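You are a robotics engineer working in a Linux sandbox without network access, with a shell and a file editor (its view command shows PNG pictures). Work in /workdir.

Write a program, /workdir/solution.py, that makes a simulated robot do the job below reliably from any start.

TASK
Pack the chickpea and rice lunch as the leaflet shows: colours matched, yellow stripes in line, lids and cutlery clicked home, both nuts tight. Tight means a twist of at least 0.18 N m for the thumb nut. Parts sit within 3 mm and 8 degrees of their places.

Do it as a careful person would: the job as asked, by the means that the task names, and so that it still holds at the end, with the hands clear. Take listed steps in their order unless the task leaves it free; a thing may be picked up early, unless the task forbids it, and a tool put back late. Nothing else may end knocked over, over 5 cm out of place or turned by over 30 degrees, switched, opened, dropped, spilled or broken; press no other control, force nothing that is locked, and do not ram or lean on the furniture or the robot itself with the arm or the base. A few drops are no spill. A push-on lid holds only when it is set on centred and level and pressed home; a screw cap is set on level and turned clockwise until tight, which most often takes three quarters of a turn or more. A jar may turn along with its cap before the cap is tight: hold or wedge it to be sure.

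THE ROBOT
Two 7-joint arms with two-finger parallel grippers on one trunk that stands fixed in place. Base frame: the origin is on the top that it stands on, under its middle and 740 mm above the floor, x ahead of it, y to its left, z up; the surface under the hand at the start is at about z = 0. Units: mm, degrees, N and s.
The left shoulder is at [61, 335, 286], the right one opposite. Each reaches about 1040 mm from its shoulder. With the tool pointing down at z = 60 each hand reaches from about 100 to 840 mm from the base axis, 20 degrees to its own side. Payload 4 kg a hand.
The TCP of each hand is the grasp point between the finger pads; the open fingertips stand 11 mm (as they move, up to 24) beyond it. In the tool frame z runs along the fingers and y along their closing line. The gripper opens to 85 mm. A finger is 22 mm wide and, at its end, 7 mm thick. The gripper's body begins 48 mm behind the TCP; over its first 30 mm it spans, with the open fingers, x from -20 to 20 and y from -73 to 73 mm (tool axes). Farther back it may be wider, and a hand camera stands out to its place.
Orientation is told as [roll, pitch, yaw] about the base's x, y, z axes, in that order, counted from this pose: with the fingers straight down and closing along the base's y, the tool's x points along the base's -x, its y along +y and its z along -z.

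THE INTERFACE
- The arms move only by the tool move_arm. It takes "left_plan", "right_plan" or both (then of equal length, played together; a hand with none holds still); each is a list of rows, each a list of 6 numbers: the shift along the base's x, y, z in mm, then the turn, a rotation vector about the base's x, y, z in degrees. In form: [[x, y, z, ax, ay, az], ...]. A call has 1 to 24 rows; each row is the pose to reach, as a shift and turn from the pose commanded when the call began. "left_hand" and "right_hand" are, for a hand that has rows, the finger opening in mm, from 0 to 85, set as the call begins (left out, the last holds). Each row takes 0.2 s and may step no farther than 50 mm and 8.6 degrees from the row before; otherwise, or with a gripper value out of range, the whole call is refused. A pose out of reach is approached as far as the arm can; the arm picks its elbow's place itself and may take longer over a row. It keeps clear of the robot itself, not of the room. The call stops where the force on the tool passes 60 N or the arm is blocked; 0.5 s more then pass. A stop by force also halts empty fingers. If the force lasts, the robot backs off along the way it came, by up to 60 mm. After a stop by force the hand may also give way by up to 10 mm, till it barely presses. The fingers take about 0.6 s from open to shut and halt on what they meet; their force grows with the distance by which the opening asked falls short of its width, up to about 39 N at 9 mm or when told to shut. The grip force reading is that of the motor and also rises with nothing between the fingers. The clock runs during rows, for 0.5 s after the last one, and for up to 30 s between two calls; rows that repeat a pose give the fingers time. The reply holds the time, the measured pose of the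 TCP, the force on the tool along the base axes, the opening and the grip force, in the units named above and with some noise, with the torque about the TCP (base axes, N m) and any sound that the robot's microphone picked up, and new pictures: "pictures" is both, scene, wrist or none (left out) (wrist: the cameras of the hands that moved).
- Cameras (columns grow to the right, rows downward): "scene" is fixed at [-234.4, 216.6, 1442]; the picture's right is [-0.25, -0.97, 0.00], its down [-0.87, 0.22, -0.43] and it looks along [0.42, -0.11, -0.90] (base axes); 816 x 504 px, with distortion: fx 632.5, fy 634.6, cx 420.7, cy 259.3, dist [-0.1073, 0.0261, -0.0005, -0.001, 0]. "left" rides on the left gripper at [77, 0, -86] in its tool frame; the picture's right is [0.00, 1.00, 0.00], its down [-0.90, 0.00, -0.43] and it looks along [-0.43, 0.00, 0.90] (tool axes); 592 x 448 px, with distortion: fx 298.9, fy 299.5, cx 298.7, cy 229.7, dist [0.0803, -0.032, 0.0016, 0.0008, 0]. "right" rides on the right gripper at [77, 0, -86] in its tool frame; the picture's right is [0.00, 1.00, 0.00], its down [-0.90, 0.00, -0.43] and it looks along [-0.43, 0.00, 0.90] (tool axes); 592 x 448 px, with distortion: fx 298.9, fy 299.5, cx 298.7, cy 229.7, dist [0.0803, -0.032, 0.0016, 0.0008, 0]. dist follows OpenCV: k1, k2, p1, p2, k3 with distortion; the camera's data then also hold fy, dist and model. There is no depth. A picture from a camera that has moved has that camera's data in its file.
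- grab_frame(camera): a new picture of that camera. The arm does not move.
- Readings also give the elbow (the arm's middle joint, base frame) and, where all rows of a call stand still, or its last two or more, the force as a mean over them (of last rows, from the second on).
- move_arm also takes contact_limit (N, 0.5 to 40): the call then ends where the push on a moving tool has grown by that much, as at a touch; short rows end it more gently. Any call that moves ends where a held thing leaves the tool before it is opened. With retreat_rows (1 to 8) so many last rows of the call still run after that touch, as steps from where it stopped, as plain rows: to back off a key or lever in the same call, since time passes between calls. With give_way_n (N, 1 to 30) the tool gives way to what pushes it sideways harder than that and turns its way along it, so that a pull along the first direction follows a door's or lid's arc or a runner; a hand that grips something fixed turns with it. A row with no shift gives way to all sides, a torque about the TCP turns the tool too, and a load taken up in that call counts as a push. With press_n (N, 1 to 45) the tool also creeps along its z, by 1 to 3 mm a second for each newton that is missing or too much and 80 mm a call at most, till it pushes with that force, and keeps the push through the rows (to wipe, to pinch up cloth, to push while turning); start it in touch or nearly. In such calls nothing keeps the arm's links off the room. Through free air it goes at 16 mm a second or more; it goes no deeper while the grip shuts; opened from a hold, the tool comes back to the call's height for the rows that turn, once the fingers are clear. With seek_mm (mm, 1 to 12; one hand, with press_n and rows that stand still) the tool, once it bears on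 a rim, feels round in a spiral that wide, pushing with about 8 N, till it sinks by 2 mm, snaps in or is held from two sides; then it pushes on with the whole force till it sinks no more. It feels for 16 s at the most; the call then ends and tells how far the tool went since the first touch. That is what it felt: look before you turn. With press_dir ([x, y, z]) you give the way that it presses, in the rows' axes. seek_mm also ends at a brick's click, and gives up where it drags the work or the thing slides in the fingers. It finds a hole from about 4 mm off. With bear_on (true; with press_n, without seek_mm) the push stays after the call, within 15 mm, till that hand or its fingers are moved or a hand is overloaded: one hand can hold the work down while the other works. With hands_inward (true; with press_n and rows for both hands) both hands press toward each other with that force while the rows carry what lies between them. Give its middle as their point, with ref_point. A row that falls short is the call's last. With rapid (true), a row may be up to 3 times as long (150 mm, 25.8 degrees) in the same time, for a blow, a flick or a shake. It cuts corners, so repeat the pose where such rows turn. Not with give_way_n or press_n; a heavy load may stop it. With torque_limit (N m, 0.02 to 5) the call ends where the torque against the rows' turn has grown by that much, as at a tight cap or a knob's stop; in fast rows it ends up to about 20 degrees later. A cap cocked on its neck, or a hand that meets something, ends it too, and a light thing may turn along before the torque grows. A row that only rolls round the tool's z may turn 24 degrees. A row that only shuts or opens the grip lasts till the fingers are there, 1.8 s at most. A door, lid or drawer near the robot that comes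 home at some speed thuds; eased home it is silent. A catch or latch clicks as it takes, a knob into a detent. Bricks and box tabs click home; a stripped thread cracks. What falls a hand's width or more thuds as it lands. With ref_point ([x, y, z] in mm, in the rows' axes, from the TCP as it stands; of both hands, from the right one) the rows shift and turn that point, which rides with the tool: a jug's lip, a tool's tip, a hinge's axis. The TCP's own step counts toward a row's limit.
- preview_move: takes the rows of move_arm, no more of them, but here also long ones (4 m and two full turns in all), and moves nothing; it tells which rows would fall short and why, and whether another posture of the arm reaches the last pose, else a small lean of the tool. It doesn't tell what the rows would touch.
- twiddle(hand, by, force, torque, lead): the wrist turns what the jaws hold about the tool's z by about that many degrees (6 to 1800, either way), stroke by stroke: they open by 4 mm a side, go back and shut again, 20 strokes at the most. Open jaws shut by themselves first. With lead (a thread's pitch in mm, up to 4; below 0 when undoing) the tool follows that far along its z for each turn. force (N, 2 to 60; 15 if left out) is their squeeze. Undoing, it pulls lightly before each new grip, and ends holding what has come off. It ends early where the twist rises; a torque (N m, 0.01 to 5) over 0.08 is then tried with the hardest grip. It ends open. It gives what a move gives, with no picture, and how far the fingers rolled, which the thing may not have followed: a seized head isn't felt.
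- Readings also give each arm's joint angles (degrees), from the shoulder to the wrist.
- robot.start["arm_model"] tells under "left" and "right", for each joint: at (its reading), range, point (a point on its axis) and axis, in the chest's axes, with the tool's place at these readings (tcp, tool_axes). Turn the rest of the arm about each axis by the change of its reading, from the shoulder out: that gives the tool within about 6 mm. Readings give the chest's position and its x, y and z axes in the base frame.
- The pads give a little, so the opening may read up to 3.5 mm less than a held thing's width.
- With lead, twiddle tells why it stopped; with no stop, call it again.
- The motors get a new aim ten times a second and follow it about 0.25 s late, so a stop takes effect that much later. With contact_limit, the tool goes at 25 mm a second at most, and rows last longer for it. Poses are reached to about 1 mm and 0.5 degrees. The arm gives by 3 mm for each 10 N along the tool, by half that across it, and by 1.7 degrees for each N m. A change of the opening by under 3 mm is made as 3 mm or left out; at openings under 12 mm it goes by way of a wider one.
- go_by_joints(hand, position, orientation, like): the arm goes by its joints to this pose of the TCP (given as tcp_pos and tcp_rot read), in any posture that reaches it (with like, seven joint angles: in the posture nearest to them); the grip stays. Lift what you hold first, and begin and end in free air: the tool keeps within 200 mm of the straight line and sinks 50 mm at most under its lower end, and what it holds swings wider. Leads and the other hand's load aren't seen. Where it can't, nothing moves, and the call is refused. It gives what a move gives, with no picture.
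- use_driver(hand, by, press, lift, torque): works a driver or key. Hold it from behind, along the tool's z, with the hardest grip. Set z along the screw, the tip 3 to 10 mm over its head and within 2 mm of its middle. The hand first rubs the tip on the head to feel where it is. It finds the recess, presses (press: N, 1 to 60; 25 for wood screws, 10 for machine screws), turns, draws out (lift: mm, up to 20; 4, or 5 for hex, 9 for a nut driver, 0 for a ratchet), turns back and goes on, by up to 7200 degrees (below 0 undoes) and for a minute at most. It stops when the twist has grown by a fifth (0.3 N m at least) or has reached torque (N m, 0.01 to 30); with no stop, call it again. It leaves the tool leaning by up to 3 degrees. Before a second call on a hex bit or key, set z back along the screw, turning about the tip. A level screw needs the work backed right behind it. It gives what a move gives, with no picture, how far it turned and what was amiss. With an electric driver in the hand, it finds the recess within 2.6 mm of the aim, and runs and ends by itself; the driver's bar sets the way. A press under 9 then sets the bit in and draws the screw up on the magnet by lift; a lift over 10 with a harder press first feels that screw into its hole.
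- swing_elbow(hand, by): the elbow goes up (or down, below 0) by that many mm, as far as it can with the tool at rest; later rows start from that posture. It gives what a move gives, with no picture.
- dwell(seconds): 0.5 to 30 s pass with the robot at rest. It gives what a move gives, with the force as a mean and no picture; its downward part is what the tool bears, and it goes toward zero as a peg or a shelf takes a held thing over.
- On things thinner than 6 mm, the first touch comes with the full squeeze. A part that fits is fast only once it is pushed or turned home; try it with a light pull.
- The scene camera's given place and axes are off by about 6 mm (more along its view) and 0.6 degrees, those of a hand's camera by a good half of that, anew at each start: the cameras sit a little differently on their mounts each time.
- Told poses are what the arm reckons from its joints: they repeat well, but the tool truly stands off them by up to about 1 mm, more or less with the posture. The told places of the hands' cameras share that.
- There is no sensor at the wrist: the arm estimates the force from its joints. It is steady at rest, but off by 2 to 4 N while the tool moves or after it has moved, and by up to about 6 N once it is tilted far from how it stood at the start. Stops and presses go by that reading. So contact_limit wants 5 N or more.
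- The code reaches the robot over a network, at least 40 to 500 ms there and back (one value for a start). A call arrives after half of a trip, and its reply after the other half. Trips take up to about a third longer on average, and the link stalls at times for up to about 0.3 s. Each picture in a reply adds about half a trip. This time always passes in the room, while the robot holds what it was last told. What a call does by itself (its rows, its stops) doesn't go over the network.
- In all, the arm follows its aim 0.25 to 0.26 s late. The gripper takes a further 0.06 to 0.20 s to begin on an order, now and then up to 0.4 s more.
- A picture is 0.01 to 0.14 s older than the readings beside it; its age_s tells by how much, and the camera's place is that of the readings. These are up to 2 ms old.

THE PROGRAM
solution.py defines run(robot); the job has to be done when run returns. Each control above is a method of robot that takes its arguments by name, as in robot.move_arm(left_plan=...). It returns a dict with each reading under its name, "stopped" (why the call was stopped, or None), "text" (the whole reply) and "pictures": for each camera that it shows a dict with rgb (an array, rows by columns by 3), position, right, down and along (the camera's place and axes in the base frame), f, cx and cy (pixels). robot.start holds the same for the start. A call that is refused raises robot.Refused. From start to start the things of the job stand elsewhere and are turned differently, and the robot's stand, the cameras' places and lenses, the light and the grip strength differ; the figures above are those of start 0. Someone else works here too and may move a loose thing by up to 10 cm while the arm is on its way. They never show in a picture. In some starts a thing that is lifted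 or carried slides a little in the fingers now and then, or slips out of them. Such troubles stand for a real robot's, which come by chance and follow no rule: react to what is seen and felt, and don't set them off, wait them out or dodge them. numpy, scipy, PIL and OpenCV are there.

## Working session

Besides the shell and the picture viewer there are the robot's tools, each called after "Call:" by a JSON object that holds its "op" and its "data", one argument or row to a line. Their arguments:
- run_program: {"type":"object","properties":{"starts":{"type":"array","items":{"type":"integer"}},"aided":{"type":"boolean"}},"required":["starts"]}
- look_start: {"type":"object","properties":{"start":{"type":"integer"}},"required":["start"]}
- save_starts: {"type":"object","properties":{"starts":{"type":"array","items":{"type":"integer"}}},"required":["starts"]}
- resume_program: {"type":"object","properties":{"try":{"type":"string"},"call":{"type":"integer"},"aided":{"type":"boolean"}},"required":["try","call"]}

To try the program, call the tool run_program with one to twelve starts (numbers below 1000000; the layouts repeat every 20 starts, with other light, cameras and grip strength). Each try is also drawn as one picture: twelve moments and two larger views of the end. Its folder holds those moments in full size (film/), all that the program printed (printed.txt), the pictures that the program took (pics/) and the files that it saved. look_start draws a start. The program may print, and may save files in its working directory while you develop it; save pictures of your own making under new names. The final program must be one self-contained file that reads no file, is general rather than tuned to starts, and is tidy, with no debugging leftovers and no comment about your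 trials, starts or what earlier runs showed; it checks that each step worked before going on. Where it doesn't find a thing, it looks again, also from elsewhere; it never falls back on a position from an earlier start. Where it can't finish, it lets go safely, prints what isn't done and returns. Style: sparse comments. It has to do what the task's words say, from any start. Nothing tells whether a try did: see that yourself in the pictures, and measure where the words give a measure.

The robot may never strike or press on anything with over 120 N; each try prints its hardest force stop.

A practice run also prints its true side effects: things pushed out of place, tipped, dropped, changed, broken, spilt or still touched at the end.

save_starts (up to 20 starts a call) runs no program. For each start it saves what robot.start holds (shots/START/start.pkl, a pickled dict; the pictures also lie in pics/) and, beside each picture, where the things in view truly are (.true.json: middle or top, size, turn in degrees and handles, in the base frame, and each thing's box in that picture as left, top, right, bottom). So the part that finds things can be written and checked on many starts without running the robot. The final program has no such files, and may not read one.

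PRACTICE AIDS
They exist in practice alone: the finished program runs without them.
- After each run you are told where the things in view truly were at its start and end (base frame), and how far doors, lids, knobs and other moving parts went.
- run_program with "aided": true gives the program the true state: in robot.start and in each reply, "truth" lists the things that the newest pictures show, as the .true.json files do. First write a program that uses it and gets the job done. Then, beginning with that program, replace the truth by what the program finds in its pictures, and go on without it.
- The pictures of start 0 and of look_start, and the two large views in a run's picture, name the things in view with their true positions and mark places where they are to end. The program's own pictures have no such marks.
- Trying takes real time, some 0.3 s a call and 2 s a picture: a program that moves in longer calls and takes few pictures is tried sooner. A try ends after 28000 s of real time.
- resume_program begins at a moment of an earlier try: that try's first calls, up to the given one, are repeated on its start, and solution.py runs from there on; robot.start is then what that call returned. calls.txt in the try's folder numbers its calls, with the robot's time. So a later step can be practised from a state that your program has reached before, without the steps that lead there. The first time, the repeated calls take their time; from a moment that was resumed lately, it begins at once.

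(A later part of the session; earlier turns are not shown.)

Call:
{"op": "run_program", "data": {
  "starts": [3,4,6,10,11,13,15,16],
  "aided": true
}}

```text
start 3: the program ran to its end; ended at 83 s after 53 calls; force stops 0; side effects: none; picture: runs/004_start3/film.png
truly, at the start (base frame, mm): deep lunch tier middle [473.0, 160.0, 70.0], turned -90.0 degrees; rice tub middle [277.0, 572.0, 29.0], turned -121.0 degrees; chickpea tub middle [181.0, 373.0, 28.0], turned 54.0 degrees; shallow lunch tier middle [556.0, 509.0, 28.0], turned 171.0 degrees; cilantro pot middle [226.0, -156.0, 21.0], turned -174.0 degrees; lemon pot middle [383.0, 187.0, 21.0], turned 0.0 degrees; yogurt pot middle [344.0, -267.0, 21.0], turned -176.0 degrees; chili pot middle [182.0, 175.0, 19.0], turned -3.0 degrees; lunch box cover middle [475.0, -140.0, 24.0], turned -90.0 degrees; rice tub lid middle [305.0, 285.0, 12.0], turned -92.0 degrees; chickpea tub lid middle [305.0, 373.0, 12.0], turned -92.0 degrees; green pot cap middle [249.0, 29.0, 12.0], turned -173.0 degrees; yellow pot cap middle [184.0, -272.0, 9.0], turned -82.0 degrees; blue pot cap middle [318.0, -81.0, 12.0], turned 118.0 degrees; orange pot cap middle [187.0, -80.0, 11.0], turned 74.0 degrees; lunch spoon middle [259.0, 163.0, 12.0], turned 90.0 degrees
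truly, at the end (base frame, mm): deep lunch tier middle [473.0, 160.0, 70.0], turned -90.0 degrees; rice tub middle [277.0, 572.0, 29.0], turned -121.0 degrees; chickpea tub middle [181.0, 373.0, 28.0], turned 54.0 degrees; shallow lunch tier middle [556.0, 509.0, 28.0], turned 171.0 degrees; cilantro pot middle [226.0, -156.0, 21.0], turned -174.0 degrees; lemon pot middle [383.0, 187.0, 21.0], turned 0.0 degrees; yogurt pot middle [344.0, -267.0, 21.0], turned -176.0 degrees; chili pot middle [182.0, 175.0, 19.0], turned -3.0 degrees; lunch box cover middle [475.0, -140.0, 24.0], turned -90.0 degrees; rice tub lid middle [305.0, 285.0, 12.0], turned -92.0 degrees; chickpea tub lid middle [305.0, 373.0, 12.0], turned -92.0 degrees; green pot cap middle [249.0, 29.0, 12.0], turned -173.0 degrees; yellow pot cap middle [184.0, -272.0, 9.0], turned -82.0 degrees; blue pot cap middle [318.0, -81.0, 12.0], turned 118.0 degrees; orange pot cap middle [187.0, -80.0, 11.0], turned 74.0 degrees; lunch spoon middle [259.0, 163.0, 12.0], turned 90.0 degrees
 -17.7] None
left [473. 150. 185.] -> [-0.1  0.  -0.8] [ 0.1 -0.2 -0.1] [0.4, 1.3, -2.0] 85.0 [46.8, 28.4, 34.4, 97.5, -18.0, 59.6, -96.4] None
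left [380. 400. 330.] -> [-0.1  1.2 -0.8] [-0.  -0.1 -0.1] [-0.3, -0.2, -0.4] 85.0 [17.4, 2.2, 31.7, 100.5, -1.2, 77.5, 14.7] None
[17.4, 2.2, 31.7, 100.5, -1.2, 77.5, 14.7] [17.5, 2.2, 31.6, 100.5, -1.2, 77.5, 14.5] 0.9000000000000057
right [182. 175. 160.] -> [0.3 0.9 0. ] [-0.3  0.1 -0.1] [0.0, -1.0, 0.8] 85.0 [80.2, 36.2, 6.6, 83.6, -4.5, 60.8, -52.7] None
right [182. 175.  95.] -> [0.6 1.3 0.2] [-0.2  0.2 -0.2] [0.7, -0.3, 1.1] 85.0 [79.7, 41.2, 5.9, 87.8, -5.1, 51.5, -52.3] None
right [182. 175. 160.] -> [-0.1 -0.1 -0.7] [-0.2  0.2 -0.2] [0.9, 0.4, 0.2] 85.0 [80.9, 36.1, 7.8, 84.0, -5.4, 60.5, -52.1] None
STOP None t: 76.6
left_tcp_pos: [380.2, 400.0, 329.0]
left_tcp_rot: [0.0, 0.1, 179.9]
left_force: [0.2, -0.8, 0.2]
left_moment: [0.14, 0.02, -0.06]
left_finger_gap: 85.0
left_grip_force: 0.0
left_joint angles: [17.5, 2.2, 31.6, 100.5, -1.2, 77.5, 14.5]
left_elbow: [79.9, 330.0, 705.9]
right_tcp_pos: [184.4, -
right [ 184. -272.  160.] -> [ 0.4 20.5 -0.3] [-0.3 -0.1 -0.2] [0.0, -0.9, -0.1] 85.0 [-53.0, 31.0, -114.0, 145.1, 35.5, 54.6, -67.2] None
STOP None t: 77.4
left_tcp_pos: [380.1, 400.2, 329.0]
left_tcp_rot: [0.0, 0.1, 179.9]
left_force: [0.4, -0.5, 0.7]
left_moment: [0.12, 0.07, -0.06]
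left_finger_gap: 85.0
left_grip_force: 0.2
left_joint angles: [17.5, 2.2, 31.7, 100.5, -1.2, 77.5, 14.6]
left_elbow: [79.9, 330.0, 705.9]
right_tcp_pos: [185.7, -
right [ 184. -272.  160.] -> [ 1.7 10.7  2.2] [-0.2  0.3 -0.2] [0.1, -0.8, -0.4] 85.0 [-59.8, 29.7, -115.3, 145.0, 33.2, 54.2, -60.1] None
STOP None t: 78.3
left_tcp_pos: [380.2, 400.0, 329.0]
left_tcp_rot: [0.0, 0.2, 179.9]
left_force: [0.4, -0.4, 0.8]
left_moment: [0.13, 0.06, -0.05]
left_finger_gap: 85.0
left_grip_force: 0.1
left_joint angles: [17.5, 2.2, 31.6, 100.5, -1.2, 77.5, 14.5]
left_elbow: [79.9, 330.0, 705.9]
right_tcp_pos: [185.6, -
right [ 184. -272.  160.] -> [1.6 8.8 2. ] [-0.4  0.4 -0.2] [0.3, -0.5, 0.0] 85.0 [-60.2, 30.0, -115.5, 145.0, 33.4, 54.5, -60.1] None
right [187. -80. 160.] -> [ 0.6 -0.2  1. ] [0.2 0.1 0.2] [0.8, -0.2, 1.2] 85.0 [8.2, 22.6, -69.0, 126.7, 28.6, 48.3, -75.2] None
right [187. -80.  95.] -> [ 0.4 -0.7  1.5] [0.  0.2 0.2] [0.1, -0.1, 0.4] 85.0 [21.3, 29.8, -54.9, 132.4, 41.9, 37.1, -87.6] None
right [187. -80. 160.] -> [-0.2 -0.7  1.6] [ 0.4 -0.1  0.2] [1.3, 0.2, -1.0] 85.0 [7.9, 22.3, -69.2, 126.9, 28.5, 48.1, -75.1] None

start 4: the program ran to its end; ended at 80 s after 53 calls; force stops 0; side effects: none; picture: runs/004_start4/film.png
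truly, at the start (base frame, mm): deep lunch tier middle [464.0, 151.0, 70.0], turned -89.0 degrees; rice tub middle [300.0, 574.0, 29.0], turned 36.0 degrees; chickpea tub middle [351.0, 459.0, 29.0], turned 86.0 degrees; shallow lunch tier middle [497.0, 420.0, 28.0], turned -101.0 degrees; cilantro pot middle [344.0, -186.0, 21.0], turned 10.0 degrees; lemon pot middle [389.0, -39.0, 21.0], turned -71.0 degrees; yogurt pot middle [335.0, -103.0, 21.0], turned 116.0 degrees; chili pot middle [192.0, -18.0, 21.0], turned -4.0 degrees; lunch box cover middle [466.0, -212.0, 24.0], turned -97.0 degrees; rice tub lid middle [187.0, 306.0, 12.0], turned -35.0 degrees; chickpea tub lid middle [327.0, 327.0, 12.0], turned -129.0 degrees; green pot cap middle [182.0, -171.0, 11.0], turned -45.0 degrees; yellow pot cap middle [276.0, -302.0, 10.0], turned 75.0 degrees; blue pot cap middle [254.0, -86.0, 12.0], turned -89.0 degrees; orange pot cap middle [180.0, 54.0, 11.0], turned 70.0 degrees; lunch spoon middle [213.0, 155.0, 12.0], turned -31.0 degrees
truly, at the end (base frame, mm): deep lunch tier middle [464.0, 151.0, 70.0], turned -89.0 degrees; rice tub middle [300.0, 574.0, 29.0], turned 36.0 degrees; chickpea tub middle [351.0, 459.0, 29.0], turned 86.0 degrees; shallow lunch tier middle [497.0, 420.0, 28.0], turned -101.0 degrees; cilantro pot middle [344.0, -186.0, 21.0], turned 10.0 degrees; lemon pot middle [389.0, -39.0, 21.0], turned -71.0 degrees; yogurt pot middle [335.0, -103.0, 21.0], turned 116.0 degrees; chili pot middle [192.0, -18.0, 21.0], turned -4.0 degrees; lunch box cover middle [466.0, -212.0, 24.0], turned -97.0 degrees; rice tub lid middle [187.0, 306.0, 12.0], turned -35.0 degrees; chickpea tub lid middle [327.0, 327.0, 12.0], turned -129.0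 degrees; green pot cap middle [182.0, -171.0, 11.0], turned -45.0 degrees; yellow pot cap middle [276.0, -302.0, 10.0], turned 75.0 degrees; blue pot cap middle [254.0, -86.0, 12.0], turned -89.0 degrees; orange pot cap middle [180.0, 54.0, 11.0], turned 70.0 degrees; lunch spoon middle [213.0, 155.0, 12.0], turned -31.0 degrees
3.2, -23.8, 48.3, 19.5, 81.5, 112.3] None
right [464. 141. 185.] -> [-0.7  0.6  1.1] [-0.1  0.1 -0.1] [1.8, 0.7, -1.4] 85.1 [46.7, 48.7, -6.4, 54.2, 5.0, 77.4, 37.8] None
right [444. 151. 185.] -> [-0.1  0.3 -0.3] [-0.2  0.1  0. ] [-0.3, 0.8, -0.7] 85.1 [56.6, 47.9, 12.4, 56.2, -9.4, 77.1, -46.0] None
right [464. 161. 185.] -> [-0.2  0.6  0. ] [0.1 0.  0.1] [-0.2, 0.7, -0.4] 85.1 [62.2, 52.6, 31.8, 50.4, -25.0, 82.3, -128.0] None
right [ 330. -330.  330.] -> [0.2 1.1 1. ] [0.1 0.  0.2] [-0.2, 2.6, -1.2] 85.1 [56.7, -10.2, 48.2, 108.2, 7.6, 78.7, -100.3] None
left [483.7 154.5 185. ] -> [ 1.3 -0.1 -0.4] [-0.2 -0.1 -0.1] [-1.1, 0.5, -1.4] 85.1 [3.3, 30.3, -28.7, 94.0, 16.2, 59.7, 133.2] None
left [464. 161. 185.] -> [0.6 0.9 0.1] [-0.1  0.1 -0. ] [-0.8, 0.1, -0.8] 85.1 [15.3, 25.3, -9.9, 98.5, 4.9, 56.6, 63.0] None
left [444. 151. 185.] -> [0.1 0.7 0.5] [-0.2 -0.   0.1] [0.1, 1.1, 0.1] 85.1 [33.5, 23.0, 12.3, 101.9, -6.0, 55.6, -18.9] None
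left [464. 141. 185.] -> [0.1 0.2 0. ] [0.  0.1 0. ] [-2.0, 2.4, -0.5] 85.1 [47.6, 27.7, 33.2, 98.1, -17.3, 59.4, -98.5] None
left [380. 400. 330.] -> [0.1 0.5 0.5] [-0.2 -0.1 -0.2] [-1.3, 1.1, -1.6] 85.1 [16.9, 2.2, 31.2, 100.2, -1.4, 77.8, 14.8] None
[16.9, 2.2, 31.2, 100.2, -1.4, 77.8, 14.8] [17.0, 2.2, 31.2, 100.3, -1.2, 77.8, 14.4] 1.0
right [ 182. -171.  160.] -> [-0.6  0.2  0.6] [ 0.   0.2 -0.1] [0.3, 3.5, 0.0] 85.1 [88.6, -2.2, 36.2, 140.6, 1.6, 41.3, -33.8] None
right [ 182. -171.  160.] -> [-0.6  0.2  0.7] [ 0.   0.2 -0.1] [0.2, 3.2, -0.1] 85.1 [88.6, -2.2, 36.2, 140.6, 1.6, 41.3, -33.8] None
right [ 182. -171.  160.] -> [-0.6  0.2  0.6] [ 0.   0.2 -0.1] [0.1, 3.3, -0.1] 85.1 [88.6, -2.2, 36.2, 140.6, 1.6, 41.3, -33.8] None
right [ 276. -302.  160.] -> [-0.4  0.3  0.3] [ 0.   0.2 -0.2] [-0.3, 3.0, -0.8] 85.1 [73.9, 0.4, 69.3, 138.7, -0.7, 41.4, 15.6] None
right [ 276. -302.  160.] -> [-0.5  0.3  0.3] [ 0.   0.2 -0.1] [-0.2, 3.1, -0.8] 85.1 [74.0, 0.3, 69.2, 138.7, -0.5, 41.4, 15.4] None
right [ 276. -302.  160.] -> [-0.5  0.3  0.3] [ 0.   0.2 -0.1] [-0.5, 2.9, -0.9] 85.1 [74.0, 0.3, 69.2, 138.7, -0.5, 41.4, 15.4] None
right [180.  54. 160.] -> [-0.1 -0.3 -0.2] [-0.   0.3 -0.2] [-0.5, 1.8, -1.1] 85.1 [104.1, 27.1, 44.7, 108.8, -23.8, 53.7, -28.3] None
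right [180.  54.  95.] -> [-0.4  0.7  0.4] [ 0.   0.2 -0.2] [-0.9, 1.0, 0.1] 85.1 [99.4, 33.5, 38.7, 113.1, -30.3, 43.8, -23.0] None
right [180.  54. 160.] -> [-0.3  0.6  0.5] [ 0.2  0.3 -0.2] [0.6, 1.8, -1.1] 85.1 [104.2, 27.0, 44.5, 108.8, -23.7, 53.6, -28.5] None

start 6: the program ran to its end; ended at 69 s after 41 calls; force stops 0; side effects: none; picture: runs/004_start6/film.png
truly, at the start (base frame, mm): deep lunch tier middle [415.0, 217.0, 70.0], turned -90.0 degrees; rice tub middle [227.0, 659.0, 29.0], turned 19.0 degrees; chickpea tub middle [249.0, 518.0, 29.0], turned -88.0 degrees; shallow lunch tier middle [463.0, 485.0, 28.0], turned 19.0 degrees; cilantro pot middle [152.0, -253.0, 15.0], turned -8.0 degrees; lemon pot middle [147.0, 2.0, 21.0], turned 77.0 degrees; yogurt pot middle [288.0, -73.0, 21.0], turned -11.0 degrees; chili pot middle [280.0, -15.0, 21.0], turned -90.0 degrees; lunch box cover middle [414.0, -83.0, 24.0], turned -90.0 degrees; rice tub lid middle [248.0, 343.0, 12.0], turned -92.0 degrees; chickpea tub lid middle [248.0, 431.0, 12.0], turned -92.0 degrees; green pot cap middle [216.0, -13.0, 12.0], turned -125.0 degrees; yellow pot cap middle [137.0, -158.0, 12.0], turned 69.0 degrees; blue pot cap middle [141.0, 212.0, 12.0], turned 166.0 degrees; orange pot cap middle [256.0, 92.0, 12.0], turned 22.0 degrees; lunch spoon middle [196.0, 199.0, 12.0], turned -90.0 degrees
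truly, at the end (base frame, mm): deep lunch tier middle [415.0, 217.0, 70.0], turned -90.0 degrees; rice tub middle [227.0, 659.0, 29.0], turned 19.0 degrees; chickpea tub middle [249.0, 518.0, 29.0], turned -88.0 degrees; shallow lunch tier middle [463.0, 485.0, 28.0], turned 19.0 degrees; cilantro pot middle [152.0, -253.0, 15.0], turned -8.0 degrees; lemon pot middle [147.0, 2.0, 21.0], turned 77.0 degrees; yogurt pot middle [288.0, -73.0, 21.0], turned -11.0 degrees; chili pot middle [280.0, -15.0, 21.0], turned -90.0 degrees; lunch box cover middle [414.0, -83.0, 24.0], turned -90.0 degrees; rice tub lid middle [248.0, 343.0, 12.0], turned -92.0 degrees; chickpea tub lid middle [248.0, 431.0, 12.0], turned -92.0 degrees; green pot cap middle [216.0, -13.0, 12.0], turned -125.0 degrees; yellow pot cap middle [137.0, -158.0, 12.0], turned 69.0 degrees; blue pot cap middle [141.0, 212.0, 12.0], turned 166.0 degrees; orange pot cap middle [256.0, 92.0, 12.0], turned 22.0 degrees; lunch spoon middle [196.0, 199.0, 12.0], turned -90.0 degrees
.0, 2.6, -27.6, 100.1, 1.1, 77.7, 48.0] None
left [540. 200. 330.] -> [-0.3 -0.2  0.5] [ 0.1 -0.2 -0. ] [-0.3, -0.8, -0.6] 85.2 [4.2, 27.1, -18.8, 68.3, 8.6, 85.8, 68.2] None
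left [300. 350. 330.] -> [0.  0.3 0.4] [ 0.1 -0.2 -0. ] [2.1, -2.1, -0.2] 85.2 [-16.6, -9.3, -9.4, 110.3, -1.5, 78.6, 97.6] None
left [540. 450. 330.] -> [-0.4 -0.3  0.9] [ 0.1 -0.2 -0. ] [0.2, 0.1, -1.0] 85.2 [-17.4, 25.5, -5.5, 69.3, 2.4, 85.0, 102.2] None
left [330. 580. 330.] -> [1.2 0.  0.4] [-0.  -0.2  0. ] [-0.4, -0.3, -0.7] 85.2 [-41.5, 8.1, 1.7, 93.3, -0.4, 78.4, 133.3] None
right [ 300. -260.  330.] -> [ 0.7 -0.4 -0.6] [-0.1 -0.1  0. ] [-0.7, -1.4, 0.8] 85.2 [11.3, -7.8, -4.0, 109.4, -0.4, 78.2, 74.9] None
right [ 540. -180.  330.] -> [ 0.  -0.5  0.1] [-0.1 -0.  -0. ] [-1.6, -0.7, -0.4] 85.2 [14.5, 26.9, -4.7, 67.1, 2.2, 86.0, 71.1] None
right [300. -40. 330.] -> [ 0.7  0.  -0.9] [-0.1  0.1 -0. ] [-0.1, -1.8, 1.3] 85.2 [37.5, 10.2, -15.3, 91.5, 2.7, 78.8, 36.9] None
right [540.  70. 330.] -> [ 1.2  0.3 -1. ] [-0.1  0.1  0.1] [-3.4, -1.8, 0.1] 85.2 [37.9, 50.7, -8.6, 23.9, 6.9, 105.8, 48.6] None
right [434.7 213.5 185. ] -> [ 0.9 -0.1 -0.6] [-0.1  0.1  0.1] [-1.7, -1.5, 0.2] 85.2 [49.1, 57.4, -21.3, 38.7, 17.8, 86.0, 107.8] None
right [415. 207. 185.] -> [ 1.1  0.1 -0.7] [ 0.2  0.2 -0.1] [0.2, -0.4, 0.6] 85.2 [53.6, 52.8, -7.4, 46.3, 5.6, 81.2, 30.9] None
right [395. 217. 185.] -> [ 1.1  0.1 -0.5] [ 0.1 -0.  -0.1] [-0.7, -1.4, -0.6] 85.2 [61.9, 51.9, 10.0, 47.7, -8.1, 80.8, -54.5] None
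right [415. 227. 185.] -> [ 1.   0.1 -0.9] [-0.  -0.1 -0.2] [-1.2, -1.8, 1.1] 85.2 [65.8, 56.7, 28.1, 40.3, -23.1, 86.7, -138.3] None
right [ 330. -330.  330.] -> [ 1.3  0.7 -0.8] [ 0.   0.  -0.1] [-2.1, -0.8, 0.0] 85.2 [54.4, -9.4, 46.7, 108.3, 7.0, 78.3, -99.6] None
left [434.7 220.5 185. ] -> [-0.2  1.4 -0.3] [-0.2 -0.  -0.3] [0.4, 0.1, -1.0] 85.2 [-4.5, 21.7, -27.0, 107.1, 11.7, 53.9, 142.5] None
left [415. 227. 185.] -> [0.1 0.1 0.4] [ 0.   0.  -0.2] [1.1, -1.2, -0.6] 85.2 [7.9, 17.4, -10.2, 110.8, 3.8, 52.1, 70.3] None
left [395. 217. 185.] -> [-0.3 -0.4 -0.6] [0.1 0.1 0.1] [0.5, -0.6, -0.1] 85.2 [23.6, 15.0, 6.3, 114.1, -2.1, 51.1, -16.3] None
left [415. 207. 185.] -> [ 0.1  0.2 -0.3] [-0.2  0.   0. ] [0.0, 0.2, -0.9] 85.2 [37.2, 18.0, 23.6, 110.9, -9.2, 52.8, -99.0] None
left [380. 400. 330.] -> [-0.5  0.2  0.2] [ 0.1 -0.  -0.3] [-1.4, 0.6, 0.1] 85.2 [10.8, 2.2, 24.5, 100.2, -0.8, 77.8, 14.1] None
[10.8, 2.2, 24.5, 100.2, -0.8, 77.8, 14.1] [10.8, 2.3, 24.5, 100.1, -0.8, 77.8, 14.1] 1.0

start 10: the program ran to its end; ended at 82 s after 53 calls; force stops 0; side effects: none; picture: runs/004_start10/film.png
truly, at the start (base frame, mm): deep lunch tier middle [472.0, 160.0, 70.0], turned 89.0 degrees; rice tub middle [253.0, 676.0, 27.0], turned 117.0 degrees; chickpea tub middle [200.0, 470.0, 29.0], turned -113.0 degrees; shallow lunch tier middle [544.0, 392.0, 28.0], turned 19.0 degrees; cilantro pot middle [177.0, 79.0, 19.0], turned 30.0 degrees; lemon pot middle [336.0, 40.0, 21.0], turned -74.0 degrees; yogurt pot middle [342.0, -235.0, 20.0], turned -136.0 degrees; chili pot middle [262.0, -254.0, 15.0], turned -107.0 degrees; lunch box cover middle [475.0, -90.0, 24.0], turned -90.0 degrees; rice tub lid middle [305.0, 335.0, 12.0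], turned -92.0 degrees; chickpea tub lid middle [350.0, 433.0, 12.0], turned -179.0 degrees; green pot cap middle [344.0, -104.0, 12.0], turned -83.0 degrees; yellow pot cap middle [187.0, -191.0, 11.0], turned 132.0 degrees; blue pot cap middle [382.0, -22.0, 12.0], turned 180.0 degrees; orange pot cap middle [225.0, -100.0, 12.0], turned -179.0 degrees; lunch spoon middle [221.0, 196.0, 12.0], turned 35.0 degrees
truly, at the end (base frame, mm): deep lunch tier middle [472.0, 160.0, 70.0], turned 89.0 degrees; chickpea tub middle [200.0, 470.0, 29.0], turned -113.0 degrees; shallow lunch tier middle [544.0, 392.0, 28.0], turned 19.0 degrees; cilantro pot middle [177.0, 79.0, 19.0], turned 30.0 degrees; lemon pot middle [336.0, 40.0, 21.0], turned -74.0 degrees; yogurt pot middle [342.0, -235.0, 20.0], turned -136.0 degrees; chili pot middle [262.0, -254.0, 15.0], turned -107.0 degrees; lunch box cover middle [475.0, -90.0, 24.0], turned -90.0 degrees; rice tub lid middle [305.0, 335.0, 12.0], turned -92.0 degrees; chickpea tub lid middle [350.0, 433.0, 12.0], turned -179.0 degrees; green pot cap middle [344.0, -104.0, 12.0], turned -83.0 degrees; yellow pot cap middle [187.0, -191.0, 11.0], turned 132.0 degrees; blue pot cap middle [382.0, -22.0, 12.0], turned 180.0 degrees; orange pot cap middle [225.0, -100.0, 12.0], turned -179.0 degrees; lunch spoon middle [221.0, 196.0, 12.0], turned 35.0 degrees; lunch fork middle [315.0, 191.0, 12.0], turned -90.0 degrees
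] None
right [472. 150. 185.] -> [ 0.   0.3 -0.9] [-0.2 -0.   0.2] [-2.4, -1.1, 2.0] 85.1 [44.7, 51.3, -12.4, 50.0, 10.0, 79.7, 35.9] None
right [452. 160. 185.] -> [-0.2  0.  -0.4] [ 0.2  0.1 -0.1] [-1.8, 0.0, -1.6] 85.1 [53.6, 49.3, 6.1, 52.7, -4.9, 78.1, -48.7] None
right [472. 170. 185.] -> [-0.1 -0.3 -1.1] [-0.1  0.  -0.4] [-3.1, -0.3, 0.4] 85.1 [58.6, 53.9, 24.0, 45.6, -19.2, 83.4, -132.0] None
right [ 330. -330.  330.] -> [ 0.4  0.9 -0.1] [-0.1  0.  -0.1] [-2.5, 1.7, 0.2] 85.1 [46.9, -8.4, 40.7, 108.2, 5.7, 78.2, -97.9] None
left [491.7 163.5 185. ] -> [-0.1  0.8  0.8] [ 0.  -0.1  0.1] [-0.9, -0.1, 0.2] 85.1 [2.4, 30.5, -28.2, 93.3, 16.2, 60.2, 134.5] None
left [472. 170. 185.] -> [-0.5 -0.1 -0.1] [ 0.  -0.1  0.1] [1.3, 0.3, -0.4] 85.1 [14.5, 25.6, -9.5, 98.0, 4.9, 56.7, 64.1] None
left [452. 160. 185.] -> [-0.4 -0.2 -0.8] [-0.1 -0.   0.2] [-1.3, 0.1, -0.5] 85.1 [32.5, 23.5, 12.8, 101.4, -6.2, 55.7, -17.5] None
left [472. 150. 185.] -> [-0.5  0.1 -0.9] [-0.1 -0.   0.1] [-1.4, 1.1, -0.3] 85.1 [46.3, 28.2, 33.7, 97.6, -17.9, 59.6, -96.6] None
left [380. 400. 330.] -> [-0.9  0.2 -0.3] [-0.1  0.1  0.2] [-1.8, -1.1, -0.4] 85.1 [17.0, 2.2, 31.2, 100.4, -1.2, 77.8, 14.3] None
[17.0, 2.2, 31.2, 100.4, -1.2, 77.8, 14.3] [17.1, 2.3, 31.2, 100.3, -1.1, 77.8, 14.0] 0.8999999999999915
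right [177.  79. 160.] -> [-0.1  0.3 -0.8] [-0.2  0.2 -0.1] [-1.7, -1.1, 0.7] 85.1 [76.9, 25.4, 4.3, 103.3, -2.5, 51.5, -51.5] None
right [177.  79.  95.] -> [ 0.9  0.1 -0.6] [-0.1  0.2 -0.2] [-1.9, 0.8, 0.5] 85.1 [76.1, 31.8, 3.6, 107.7, -3.1, 40.7, -50.9] None
right [177.  79. 160.] -> [-0.2  0.3 -0.5] [-0.1  0.2 -0.2] [-1.4, 0.8, 0.0] 85.1 [76.5, 25.4, 3.8, 103.4, -2.3, 51.4, -51.9] None
right [ 342. -235.  160.] -> [-0.1  0.5 -0.9] [-0.1  0.2 -0.2] [-1.8, 2.1, -0.8] 85.1 [33.2, 11.4, 17.4, 125.9, -5.0, 43.5, 7.2] None
right [ 342. -235.   95.] -> [-0.2  0.4  0.1] [-0.1  0.3 -0.2] [-2.5, 1.5, -0.2] 85.1 [29.9, 20.6, 14.4, 131.1, -10.2, 29.6, 12.3] None
right [ 342. -235.  160.] -> [-0.8  0.9 -0.5] [ 0.1  0.1 -0.2] [-3.1, 0.8, -0.1] 85.1 [32.9, 11.3, 16.8, 126.0, -4.8, 43.4, 6.9] None
right [ 187. -191.  160.] -> [-0.9  0.4 -0.4] [-0.1 -0.3 -0.1] [-2.3, -1.7, 0.3] 85.1 [50.6, -2.6, 2.6, 141.5, 0.5, 41.0, -28.5] None
right [ 187. -191.  160.] -> [ 0.1  0.6 -0.3] [-0.1  0.2 -0.3] [-1.5, -2.3, 0.3] 85.1 [50.3, -2.4, 3.0, 141.3, 0.0, 41.2, -27.5] None
right [ 187. -191.  160.] -> [ 0.1  0.6 -0.3] [-0.1  0.2 -0.2] [-1.6, -2.3, 0.4] 85.1 [50.3, -2.4, 3.0, 141.3, 0.0, 41.2, -27.5] None

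start 11: the program ran to its end; ended at 89 s after 53 calls; force stops 0; side effects: none; picture: runs/004_start11/film.png
truly, at the start (base frame, mm): deep lunch tier middle [423.0, 110.0, 70.0], turned -90.0 degrees; rice tub middle [201.0, 534.0, 29.0], turned -22.0 degrees; chickpea tub middle [255.0, 410.0, 29.0], turned -88.0 degrees; shallow lunch tier middle [444.0, 365.0, 28.0], turned 98.0 degrees; cilantro pot middle [235.0, -309.0, 21.0], turned 8.0 degrees; lemon pot middle [247.0, -206.0, 21.0], turned 122.0 degrees; yogurt pot middle [313.0, -246.0, 21.0], turned -30.0 degrees; chili pot middle [129.0, 46.0, 19.0], turned 96.0 degrees; lunch box cover middle [425.0, -190.0, 24.0], turned -90.0 degrees; rice tub lid middle [294.0, 229.0, 12.0], turned 75.0 degrees; chickpea tub lid middle [255.0, 323.0, 12.0], turned -92.0 degrees; green pot cap middle [143.0, -302.0, 12.0], turned 1.0 degrees; yellow pot cap middle [177.0, -216.0, 12.0], turned 111.0 degrees; blue pot cap middle [275.0, 137.0, 12.0], turned 110.0 degrees; orange pot cap middle [137.0, -132.0, 11.0], turned -14.0 degrees; lunch spoon middle [133.0, 196.0, 10.0], turned -102.0 degrees
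truly, at the end (base frame, mm): deep lunch tier middle [423.0, 110.0, 70.0], turned -90.0 degrees; rice tub middle [201.0, 534.0, 29.0], turned -22.0 degrees; shallow lunch tier middle [444.0, 365.0, 28.0], turned 98.0 degrees; cilantro pot middle [235.0, -309.0, 21.0], turned 8.0 degrees; lemon pot middle [247.0, -206.0, 21.0], turned 122.0 degrees; yogurt pot middle [313.0, -246.0, 21.0], turned -30.0 degrees; chili pot middle [129.0, 46.0, 19.0], turned 96.0 degrees; lunch box cover middle [425.0, -190.0, 24.0], turned -90.0 degrees; rice tub lid middle [294.0, 229.0, 12.0], turned 75.0 degrees; chickpea tub lid middle [255.0, 323.0, 12.0], turned -92.0 degrees; blue pot cap middle [275.0, 137.0, 12.0], turned 110.0 degrees; orange pot cap middle [137.0, -132.0, 11.0], turned -14.0 degrees; lunch spoon middle [133.0, 196.0, 10.0], turned -102.0 degrees; lunch fork middle [143.0, -35.0, 12.0], turned 147.0 degrees; thumb nut middle [285.0, -102.0, 14.0], turned -115.0 degrees; thumb nut middle [393.0, -43.0, 14.0], turned -108.0 degrees
 85.2 [36.5, 45.0, -25.5, 65.9, 18.5, 73.2, 110.1] None
right [423. 100. 185.] -> [-0.3 -0.9  0.3] [0.1 0.3 0.2] [0.3, 0.0, -0.9] 85.2 [45.6, 40.2, -7.4, 71.3, 4.8, 68.9, 37.2] None
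right [403. 110. 185.] -> [ 0.2 -0.4  0.3] [0.3 0.1 0.3] [-0.6, -1.9, -0.5] 85.2 [60.1, 39.4, 15.3, 73.3, -10.6, 68.5, -43.9] None
right [423. 120. 185.] -> [-0.1 -0.2 -0.4] [ 0.  -0.2  0.2] [0.1, -0.6, -1.5] 85.2 [69.3, 45.1, 37.5, 68.6, -26.5, 74.5, -123.1] None
right [ 330. -330.  330.] -> [0.4 0.5 0.2] [ 0.  -0.2  0.4] [0.9, 0.2, -0.7] 85.2 [63.0, -11.8, 52.4, 108.4, 9.5, 78.8, -102.7] None
left [442.7 113.5 185. ] -> [-0.1  0.6 -0.1] [0.1 0.  0.2] [-0.3, -1.3, 2.1] 85.2 [8.4, 28.4, -30.7, 97.7, 16.6, 58.6, 125.1] None
left [423. 120. 185.] -> [-0.3  0.4  0.1] [-0.   0.1  0.1] [0.0, -1.9, 1.4] 85.2 [20.9, 23.3, -12.2, 101.9, 5.7, 55.5, 54.5] None
left [403. 110. 185.] -> [-0.5  0.3  1.1] [-0.1 -0.3  0.4] [0.1, -0.4, 1.2] 85.2 [38.1, 20.8, 7.4, 104.9, -3.1, 54.2, -29.7] None
left [423. 100. 185.] -> [0.4 0.5 0.5] [ 0.2 -0.1 -0. ] [-0.9, -0.6, -0.7] 85.2 [53.5, 25.2, 29.9, 101.1, -14.3, 57.5, -108.3] None
left [380. 400. 330.] -> [-0.2  0.9  1. ] [-0.3  0.  -0.2] [-1.0, 0.1, 0.7] 85.2 [18.0, 2.3, 32.7, 100.1, -1.5, 78.1, 15.2] None
[18.0, 2.3, 32.7, 100.1, -1.5, 78.1, 15.2] [18.1, 2.3, 32.7, 100.2, -1.4, 78.0, 14.8] 1.0
right [129.  46. 160.] -> [ 1.1 -1.2  0. ] [0.2 0.2 0.3] [1.2, -0.6, -1.4] 85.2 [91.9, 20.6, 16.8, 112.1, -8.2, 48.2, -50.3] None
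right [129.  46.  95.] -> [ 0.3 -1.1 -0.2] [0.1 0.3 0.2] [1.5, 0.3, -0.1] 85.2 [89.5, 27.9, 14.1, 116.6, -11.4, 36.8, -47.6] None
right [129.  46. 160.] -> [ 0.3 -1.   0.3] [0.1 0.  0.4] [-0.7, 0.8, -2.2] 85.2 [92.8, 20.7, 17.7, 112.0, -8.3, 48.4, -50.3] None
right [ 137. -132.  160.] -> [-0.2 -0.7 -0.5] [0.2 0.1 0.3] [0.0, -0.9, -1.5] 85.2 [87.4, 0.1, 19.4, 138.9, -0.3, 40.7, -47.4] None
right [ 137. -132.  160.] -> [-0.6 -0.7 -0.6] [0.1 0.  0.3] [-0.3, 0.0, -1.4] 85.2 [87.4, 0.2, 19.3, 138.9, -0.2, 40.9, -47.6] None
right [ 137. -132.  160.] -> [-0.6 -0.7 -0.6] [0.1 0.  0.3] [-0.3, 0.0, -1.3] 85.2 [87.4, 0.2, 19.3, 138.9, -0.2, 40.9, -47.6] None
right [133. 196. 160.] -> [-0.2 -0.4  0.3] [0.1 0.  0.4] [-1.3, 0.2, -0.9] 85.2 [91.8, 37.6, 16.8, 82.0, -11.5, 62.0, -52.5] None
right [133. 196.  95.] -> [-0.2 -0.3  1.3] [0.1 0.  0.3] [0.7, 0.1, -1.3] 85.2 [90.9, 42.4, 15.2, 86.1, -12.9, 53.1, -51.4] None
right [133. 196. 160.] -> [-0.1 -1.4  0.7] [ 0.1 -0.1  0.3] [1.0, -0.1, -2.2] 85.2 [91.3, 37.4, 16.0, 82.2, -11.0, 61.8, -53.0] None

start 13: the program ran to its end; ended at 84 s after 53 calls; force stops 0; side effects: none; picture: runs/004_start13/film.png
truly, at the start (base frame, mm): deep lunch tier middle [473.0, 160.0, 70.0], turned -90.0 degrees; rice tub middle [328.0, 602.0, 29.0], turned 53.0 degrees; chickpea tub middle [305.0, 460.0, 29.0], turned -88.0 degrees; shallow lunch tier middle [547.0, 458.0, 28.0], turned 7.0 degrees; cilantro pot middle [281.0, 34.0, 21.0], turned 36.0 degrees; lemon pot middle [343.0, -148.0, 21.0], turned -58.0 degrees; yogurt pot middle [173.0, -190.0, 18.0], turned -143.0 degrees; chili pot middle [375.0, -69.0, 21.0], turned -136.0 degrees; lunch box cover middle [475.0, -140.0, 24.0], turned -90.0 degrees;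 rice tub lid middle [179.0, 227.0, 11.0], turned -87.0 degrees; chickpea tub lid middle [305.0, 373.0, 12.0], turned -92.0 degrees; green pot cap middle [192.0, -64.0, 12.0], turned 47.0 degrees; yellow pot cap middle [463.0, -304.0, 6.0], turned -7.0 degrees; blue pot cap middle [313.0, -297.0, 9.0], turned -103.0 degrees; orange pot cap middle [231.0, -267.0, 12.0], turned -21.0 degrees; lunch spoon middle [182.0, 58.0, 9.0], turned -93.0 degrees
truly, at the end (base frame, mm): deep lunch tier middle [473.0, 160.0, 70.0], turned -90.0 degrees; rice tub middle [328.0, 602.0, 29.0], turned 53.0 degrees; chickpea tub middle [305.0, 460.0, 29.0], turned -88.0 degrees; shallow lunch tier middle [547.0, 458.0, 28.0], turned 7.0 degrees; cilantro pot middle [281.0, 34.0, 21.0], turned 36.0 degrees; lemon pot middle [343.0, -148.0, 21.0], turned -58.0 degrees; yogurt pot middle [173.0, -190.0, 18.0], turned -143.0 degrees; chili pot middle [375.0, -69.0, 21.0], turned -136.0 degrees; lunch box cover middle [475.0, -140.0, 24.0], turned -90.0 degrees; rice tub lid middle [179.0, 227.0, 11.0], turned -87.0 degrees; chickpea tub lid middle [305.0, 373.0, 12.0], turned -92.0 degrees; green pot cap middle [192.0, -64.0, 12.0], turned 47.0 degrees; yellow pot cap middle [463.0, -304.0, 6.0], turned -7.0 degrees; blue pot cap middle [313.0, -297.0, 9.0], turned -103.0 degrees; orange pot cap middle [231.0, -267.0, 12.0], turned -21.0 degrees; lunch spoon middle [182.0, 58.0, 9.0], turned -93.0 degrees
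85.3 [41.1, 55.4, -21.9, 43.1, 17.9, 83.7, 113.9] None
right [473. 150. 185.] -> [-0.1 -0.7 -0.3] [-0.3  0.2  0.1] [0.3, 1.0, 1.4] 85.3 [46.6, 51.1, -6.9, 49.7, 5.5, 79.9, 38.1] None
right [453. 160. 185.] -> [ 0.2 -0.1  0.2] [ 0.2  0.1 -0. ] [0.2, -0.9, 0.4] 85.3 [55.4, 49.6, 11.1, 52.5, -8.9, 78.5, -46.4] None
right [473. 170. 185.] -> [ 0.3 -0.5  0. ] [ 0.2 -0.2 -0.1] [-0.2, 0.6, 1.3] 85.3 [60.5, 54.3, 30.1, 46.0, -24.2, 84.0, -129.3] None
right [ 330. -330.  330.] -> [ 1.3  0.6 -0.2] [ 0.2 -0.2  0.1] [-1.2, -0.2, 0.9] 85.3 [53.2, -9.4, 45.9, 108.3, 6.7, 78.2, -99.0] None
left [492.7 163.5 185. ] -> [ 1.5 -1.4 -0.4] [ 0.3 -0.   0. ] [0.2, 1.3, 0.8] 85.3 [2.6, 31.2, -28.6, 92.6, 16.8, 60.6, 134.0] None
left [473. 170. 185.] -> [ 0.2 -0.6 -0.4] [0.1 0.2 0.1] [0.9, 1.4, 1.7] 85.3 [14.2, 26.0, -9.9, 97.3, 5.1, 57.4, 64.0] None
left [453. 160. 185.] -> [ 0.7  0.3 -0.5] [-0.4  0.1  0.3] [1.8, 1.1, 0.9] 85.3 [31.8, 23.7, 12.4, 101.0, -6.4, 55.9, -17.1] None
left [473. 150. 185.] -> [ 0.5 -0.7 -0.3] [-0.1 -0.4  0.4] [-0.2, 1.6, 2.5] 85.3 [46.3, 28.2, 33.5, 97.6, -17.7, 59.1, -97.2] None
left [380. 400. 330.] -> [ 0.1 -0.3  0. ] [ 0.  -0.1  0.3] [-0.3, 0.6, 0.3] 85.3 [16.5, 2.2, 30.6, 100.4, -1.2, 77.7, 14.0] None
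[16.5, 2.2, 30.6, 100.4, -1.2, 77.7, 14.0] [16.5, 2.3, 30.6, 100.3, -1.2, 77.7, 13.9] 1.0
right [ 173. -190.  160.] -> [0.6 0.4 0.4] [-0.1  0.1  0. ] [0.3, -0.9, 0.7] 85.3 [85.5, -5.3, 32.7, 143.1, 4.4, 41.6, -36.2] None
right [ 173. -190.  160.] -> [0.7 0.4 0.4] [-0.1  0.1  0. ] [0.1, -0.9, 0.7] 85.3 [85.5, -5.3, 32.7, 143.1, 4.4, 41.6, -36.2] None
right [ 173. -190.  160.] -> [0.7 0.4 0.4] [-0.1  0.1  0. ] [0.2, -0.9, 0.7] 85.3 [85.5, -5.3, 32.7, 143.1, 4.4, 41.6, -36.2] None
right [ 313. -297.  160.] -> [ 0.8 -0.7 -0.4] [-0.   0.1  0. ] [0.9, 0.5, 0.6] 85.3 [55.6, 8.1, 54.7, 133.2, -9.7, 42.6, 26.1] None
right [ 313. -297.   95.] -> [0.3 0.3 0. ] [-0.2  0.2  0. ] [0.4, 0.3, 1.4] 85.3 [42.1, 19.9, 43.7, 139.0, -28.3, 29.4, 45.0] None
right [ 313. -297.  160.] -> [0.6 0.  0.3] [ 0.1 -0.2 -0.1] [-1.2, -0.2, 0.7] 85.3 [55.4, 7.6, 54.2, 133.3, -9.3, 42.4, 25.4] None
right [182.  58. 160.] -> [ 0.2  0.2 -0.6] [-0.2  0.   0. ] [0.4, 0.0, 1.1] 85.3 [98.2, 26.0, 35.9, 107.6, -18.8, 52.6, -33.4] None
right [182.  58.  95.] -> [ 1.3  0.7 -0.4] [-0.2  0.2 -0.1] [0.4, 0.2, 0.9] 85.3 [95.0, 32.7, 32.5, 111.9, -25.4, 42.7, -27.7] None
right [182.  58. 160.] -> [0.1 0.  0.5] [-0.   0.1  0. ] [-0.4, 0.0, -0.1] 85.3 [98.3, 25.8, 36.1, 107.7, -18.9, 52.6, -33.3] None

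start 15: the program ran to its end; ended at 95 s after 61 calls; force stops 0; side effects: none; picture: runs/004_start15/film.png
truly, at the start (base frame, mm): deep lunch tier middle [473.0, 60.0, 70.0], turned -90.0 degrees; rice tub middle [355.0, 444.0, 29.0], turned -164.0 degrees; chickpea tub middle [186.0, 138.0, 29.0], turned -170.0 degrees; shallow lunch tier middle [475.0, 360.0, 28.0], turned -90.0 degrees; cilantro pot middle [373.0, -270.0, 21.0], turned 8.0 degrees; lemon pot middle [292.0, -390.0, 19.0], turned -171.0 degrees; yogurt pot middle [368.0, -370.0, 21.0], turned -150.0 degrees; chili pot middle [194.0, -394.0, 18.0], turned 97.0 degrees; lunch box cover middle [475.0, -240.0, 24.0], turned -90.0 degrees; rice tub lid middle [338.0, 176.0, 12.0], turned -70.0 degrees; chickpea tub lid middle [305.0, 273.0, 12.0], turned -92.0 degrees; green pot cap middle [193.0, -76.0, 12.0], turned -87.0 degrees; yellow pot cap middle [175.0, -260.0, 9.0], turned 5.0 degrees; blue pot cap middle [268.0, -160.0, 12.0], turned -125.0 degrees; orange pot cap middle [186.0, -183.0, 11.0], turned 109.0 degrees; lunch spoon middle [319.0, 20.0, 12.0], turned 173.0 degrees
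truly, at the end (base frame, mm): deep lunch tier middle [473.0, 60.0, 70.0], turned -90.0 degrees; rice tub middle [355.0, 444.0, 29.0], turned -164.0 degrees; chickpea tub middle [186.0, 138.0, 29.0], turned -170.0 degrees; shallow lunch tier middle [475.0, 360.0, 28.0], turned -90.0 degrees; cilantro pot middle [373.0, -270.0, 21.0], turned 8.0 degrees; lemon pot middle [292.0, -390.0, 19.0], turned -171.0 degrees; yogurt pot middle [368.0, -370.0, 21.0], turned -150.0 degrees; chili pot middle [194.0, -394.0, 18.0], turned 97.0 degrees; lunch box cover middle [475.0, -240.0, 24.0], turned -90.0 degrees; rice tub lid middle [338.0, 176.0, 12.0], turned -70.0 degrees; chickpea tub lid middle [305.0, 273.0, 12.0], turned -92.0 degrees; green pot cap middle [193.0, -76.0, 12.0], turned -87.0 degrees; yellow pot cap middle [175.0, -260.0, 9.0], turned 5.0 degrees; blue pot cap middle [268.0, -160.0, 12.0], turned -125.0 degrees; orange pot cap middle [186.0, -183.0, 11.0], turned 109.0 degrees; lunch spoon middle [319.0, 20.0, 12.0], turned 173.0 degrees
, 77.7, 14.1]
left_elbow: [80.9, 330.0, 706.1]
right_tcp_pos: [194.2
right [ 175. -260.  160.] -> [  19.2 -134.7    0.4] [ 0.2 -0.2 -0.2] [-0.5, -0.8, -0.3] 85.1 [-90.9, -14.0, -49.9, 145.0, -15.4, 45.2, 72.6] None
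STOP None t: 90.5
left_tcp_pos: [379.8, 399.8, 329.5]
left_tcp_rot: [-0.1, -0.1, -179.8]
left_force: [-0.7, -1.4, 0.7]
left_moment: [0.26, -0.13, 0.03]
left_finger_gap: 85.1
left_grip_force: 0.2
left_joint angles: [18.6, 2.3, 32.7, 100.4, -1.1, 77.7, 14.1]
left_elbow: [80.9, 330.0, 706.1]
right_tcp_pos: [193.
right [ 175. -260.  160.] -> [  18.8 -123.8    2.2] [ 0.3  0.3 -0.2] [0.0, -0.3, -0.6] 85.1 [-110.8, -27.2, -56.8, 144.9, -27.8, 54.7, 94.1] None
STOP None t: 91.6
left_tcp_pos: [379.8, 399.8, 329.5]
left_tcp_rot: [-0.1, -0.1, -179.8]
left_force: [-0.8, -1.4, 0.6]
left_moment: [0.24, -0.13, 0.03]
left_finger_gap: 85.1
left_grip_force: 0.0
left_joint angles: [18.6, 2.3, 32.7, 100.4, -1.1, 77.7, 14.1]
left_elbow: [80.9, 330.0, 706.1]
right_tcp_pos: [193.
right [ 175. -260.  160.] -> [  18.7 -113.9    3.6] [ 0.2  0.4 -0.2] [-0.1, 0.3, -1.0] 85.1 [-106.9, -28.5, -54.9, 145.1, -27.9, 56.0, 92.0] None
STOP None t: 92.5
left_tcp_pos: [379.8, 399.8, 329.5]
left_tcp_rot: [-0.1, 0.0, -179.8]
left_force: [-0.7, -1.5, 0.6]
left_moment: [0.26, -0.13, 0.04]
left_finger_gap: 85.1
left_grip_force: 0.1
left_joint angles: [18.6, 2.3, 32.7, 100.4, -1.1, 77.7, 14.1]
left_elbow: [80.9, 330.0, 706.1]
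right_tcp_pos: [194.6
right [ 186. -183.  160.] -> [   8.6 -181.6    4.5] [ 0.5  0.8 -0.2] [-0.6, -1.4, -0.9] 85.1 [-103.7, -28.8, -54.9, 144.9, -27.7, 56.8, 88.6] None
STOP None t: 93.3
left_tcp_pos: [379.8, 399.8, 329.5]
left_tcp_rot: [-0.1, -0.1, -179.8]
left_force: [-0.7, -1.4, 0.5]
left_moment: [0.24, -0.12, 0.04]
left_finger_gap: 85.1
left_grip_force: 0.0
left_joint angles: [18.6, 2.3, 32.7, 100.4, -1.1, 77.7, 14.1]
left_elbow: [80.9, 330.0, 706.1]
right_tcp_pos: [194.
right [ 186. -183.  160.] -> [   8.9 -169.8    5.4] [ 0.4  0.8 -0.2] [-0.4, -0.2, -0.9] 85.1 [-98.9, -29.6, -53.8, 145.1, -27.7, 57.5, 84.9] None
STOP None t: 94.5
left_tcp_pos: [379.8, 399.9, 329.5]
left_tcp_rot: [-0.1, -0.1, -179.8]
left_force: [-0.7, -1.4, 0.6]
left_moment: [0.25, -0.13, 0.04]
left_finger_gap: 85.1
left_grip_force: 0.0
left_joint angles: [18.6, 2.3, 32.7, 100.4, -1.1, 77.7, 14.1]
left_elbow: [80.9, 330.0, 706.1]
right_tcp_pos: [194.
right [ 186. -183.  160.] -> [   8.9 -148.8    6.5] [ 0.5  0.8 -0.2] [0.1, -1.2, -0.6] 85.1 [-90.2, -30.0, -52.8, 145.1, -27.6, 58.3, 77.0] None

start 16: the program ran to its end; ended at 90 s after 49 calls; force stops 0; side effects: none; picture: runs/004_start16/film.png
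truly, at the start (base frame, mm): deep lunch tier middle [473.0, 110.0, 70.0], turned -90.0 degrees; rice tub middle [401.0, 562.0, 28.0], turned 40.0 degrees; chickpea tub middle [184.0, 411.0, 28.0], turned 153.0 degrees; shallow lunch tier middle [501.0, 362.0, 28.0], turned -42.0 degrees; cilantro pot middle [350.0, -233.0, 21.0], turned -15.0 degrees; lemon pot middle [375.0, -3.0, 21.0], turned -70.0 degrees; yogurt pot middle [193.0, -169.0, 21.0], turned -84.0 degrees; chili pot middle [369.0, 156.0, 21.0], turned -109.0 degrees; lunch box cover middle [475.0, -190.0, 24.0], turned -90.0 degrees; rice tub lid middle [305.0, 235.0, 12.0], turned -92.0 degrees; chickpea tub lid middle [305.0, 323.0, 12.0], turned -92.0 degrees; green pot cap middle [370.0, 85.0, 12.0], turned -153.0 degrees; yellow pot cap middle [238.0, -337.0, 10.0], turned 58.0 degrees; blue pot cap middle [187.0, 103.0, 11.0], turned -59.0 degrees; orange pot cap middle [260.0, -201.0, 12.0], turned -90.0 degrees; lunch spoon middle [309.0, -102.0, 12.0], turned -124.0 degrees
truly, at the end (base frame, mm): deep lunch tier middle [473.0, 110.0, 70.0], turned -90.0 degrees; rice tub middle [401.0, 562.0, 28.0], turned 40.0 degrees; chickpea tub middle [184.0, 411.0, 28.0], turned 153.0 degrees; shallow lunch tier middle [501.0, 362.0, 28.0], turned -42.0 degrees; cilantro pot middle [350.0, -233.0, 21.0], turned -15.0 degrees; lemon pot middle [375.0, -3.0, 21.0], turned -70.0 degrees; yogurt pot middle [193.0, -169.0, 21.0], turned -84.0 degrees; chili pot middle [369.0, 156.0, 21.0], turned -109.0 degrees; lunch box cover middle [475.0, -190.0, 24.0], turned -90.0 degrees; rice tub lid middle [305.0, 235.0, 12.0], turned -92.0 degrees; green pot cap middle [370.0, 85.0, 12.0], turned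 -153.0 degrees; yellow pot cap middle [238.0, -337.0, 10.0], turned 58.0 degrees; blue pot cap middle [187.0, 103.0, 11.0], turned -59.0 degrees; orange pot cap middle [260.0, -201.0, 12.0], turned -90.0 degrees; lunch spoon middle [309.0, -102.0, 12.0], turned -124.0 degrees; lunch fork middle [191.0, -58.0, 12.0], turned -108.0 degrees
 86.2, 71.6] None
right [300. -40. 330.] -> [ 0.5 -0.6 -0.3] [0.1 0.2 0. ] [0.9, -1.6, 0.1] 85.2 [37.8, 10.0, -14.6, 91.7, 2.3, 78.7, 37.4] None
right [540.  70. 330.] -> [-0.4 -0.2  0.8] [0.1 0.1 0. ] [0.1, -1.1, 0.5] 85.2 [37.9, 50.1, -8.3, 24.8, 6.4, 105.3, 48.5] None
right [492.7 106.5 185. ] -> [-0.4 -0.2  0.9] [-0.   0.3  0.2] [1.0, -1.2, -0.4] 85.2 [35.3, 49.8, -23.8, 55.6, 18.2, 78.0, 115.0] None
right [473. 100. 185.] -> [-0.3 -0.1 -0.3] [0.  0.  0.1] [-0.1, -0.7, 0.8] 85.2 [42.9, 44.9, -6.8, 62.2, 5.0, 73.2, 40.9] None
right [453. 110. 185.] -> [-0.4 -0.3  0.2] [-0.   0.1  0.1] [1.2, -1.2, -1.1] 85.2 [55.1, 43.8, 14.7, 64.6, -10.7, 72.9, -41.1] None
right [473. 120. 185.] -> [ 0.3 -0.3  0. ] [-0.2 -0.2 -0.1] [0.0, -2.3, -0.4] 85.2 [62.5, 49.3, 35.4, 58.8, -26.3, 78.9, -122.3] None
right [ 330. -330.  330.] -> [ 0.5  0.2 -0.6] [-0.2 -0.1  0.1] [-0.5, -1.0, -0.1] 85.2 [59.1, -10.7, 49.8, 108.4, 8.6, 78.5, -101.5] None
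left [492.7 113.5 185. ] -> [-0.3  0.3 -0.6] [ 0.2 -0.3  0.4] [1.1, -0.5, 0.4] 85.2 [8.6, 33.2, -28.7, 89.2, 17.7, 61.9, 128.0] None
left [473. 120. 185.] -> [-0.1  0.7 -0.3] [0.3 0.1 0.2] [1.9, -0.6, 0.3] 85.2 [20.3, 28.3, -9.8, 93.4, 5.6, 59.0, 58.0] None
left [453. 110. 185.] -> [ 0.   0.5 -0.2] [-0.2  0.3 -0.1] [0.9, -0.9, 1.1] 85.2 [36.2, 26.2, 10.7, 96.7, -6.0, 57.8, -23.2] None
left [473. 100. 185.] -> [-0.5 -0.4 -0.2] [-0.2 -0.2  0.1] [1.2, -0.1, 0.8] 85.2 [51.2, 30.9, 34.2, 93.2, -19.4, 61.5, -101.7] None
left [380. 400. 330.] -> [-0.2 -0.1 -0.1] [-0.3  0.1  0. ] [0.6, -0.9, 1.2] 85.2 [17.9, 2.3, 32.4, 100.3, -1.5, 77.9, 14.8] None
[17.9, 2.3, 32.4, 100.3, -1.5, 77.9, 14.8] [18.0, 2.3, 32.4, 100.3, -1.4, 77.9, 14.6] 1.0999999999999943
right [ 238. -337.  160.] -> [ 0.2 -0.6  0. ] [ 0.1  0.1 -0.1] [-0.3, -0.9, -0.5] 85.2 [91.8, -30.0, 68.5, 144.1, 35.2, 53.5, -29.1] None
right [ 238. -337.  160.] -> [ 0.2 -0.4  0. ] [ 0.1  0.1 -0.1] [-0.6, -1.4, -0.6] 85.2 [91.9, -29.9, 68.5, 144.1, 35.1, 53.5, -29.2] None
right [ 238. -337.  160.] -> [ 0.2 -0.3  0. ] [ 0.1  0.1 -0.1] [-0.4, -1.3, -0.6] 85.2 [91.9, -29.9, 68.5, 144.1, 35.1, 53.5, -29.2] None
right [187. 103. 160.] -> [ 0.1  0.  -0.3] [-0.3 -0.1  0.1] [0.0, -0.5, -0.5] 85.2 [95.0, 30.4, 31.7, 99.0, -18.5, 56.1, -36.2] None
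right [187. 103.  95.] -> [ 0.1 -1.2 -0.2] [0.  0.  0.1] [0.7, -0.3, 1.0] 85.2 [92.1, 35.9, 27.9, 103.7, -22.4, 45.9, -32.8] None
right [187. 103. 160.] -> [0.  0.  0.3] [ 0.1 -0.1  0.1] [0.5, -1.2, 0.6] 85.2 [94.1, 29.9, 30.3, 99.4, -17.8, 55.4, -36.8] None
```

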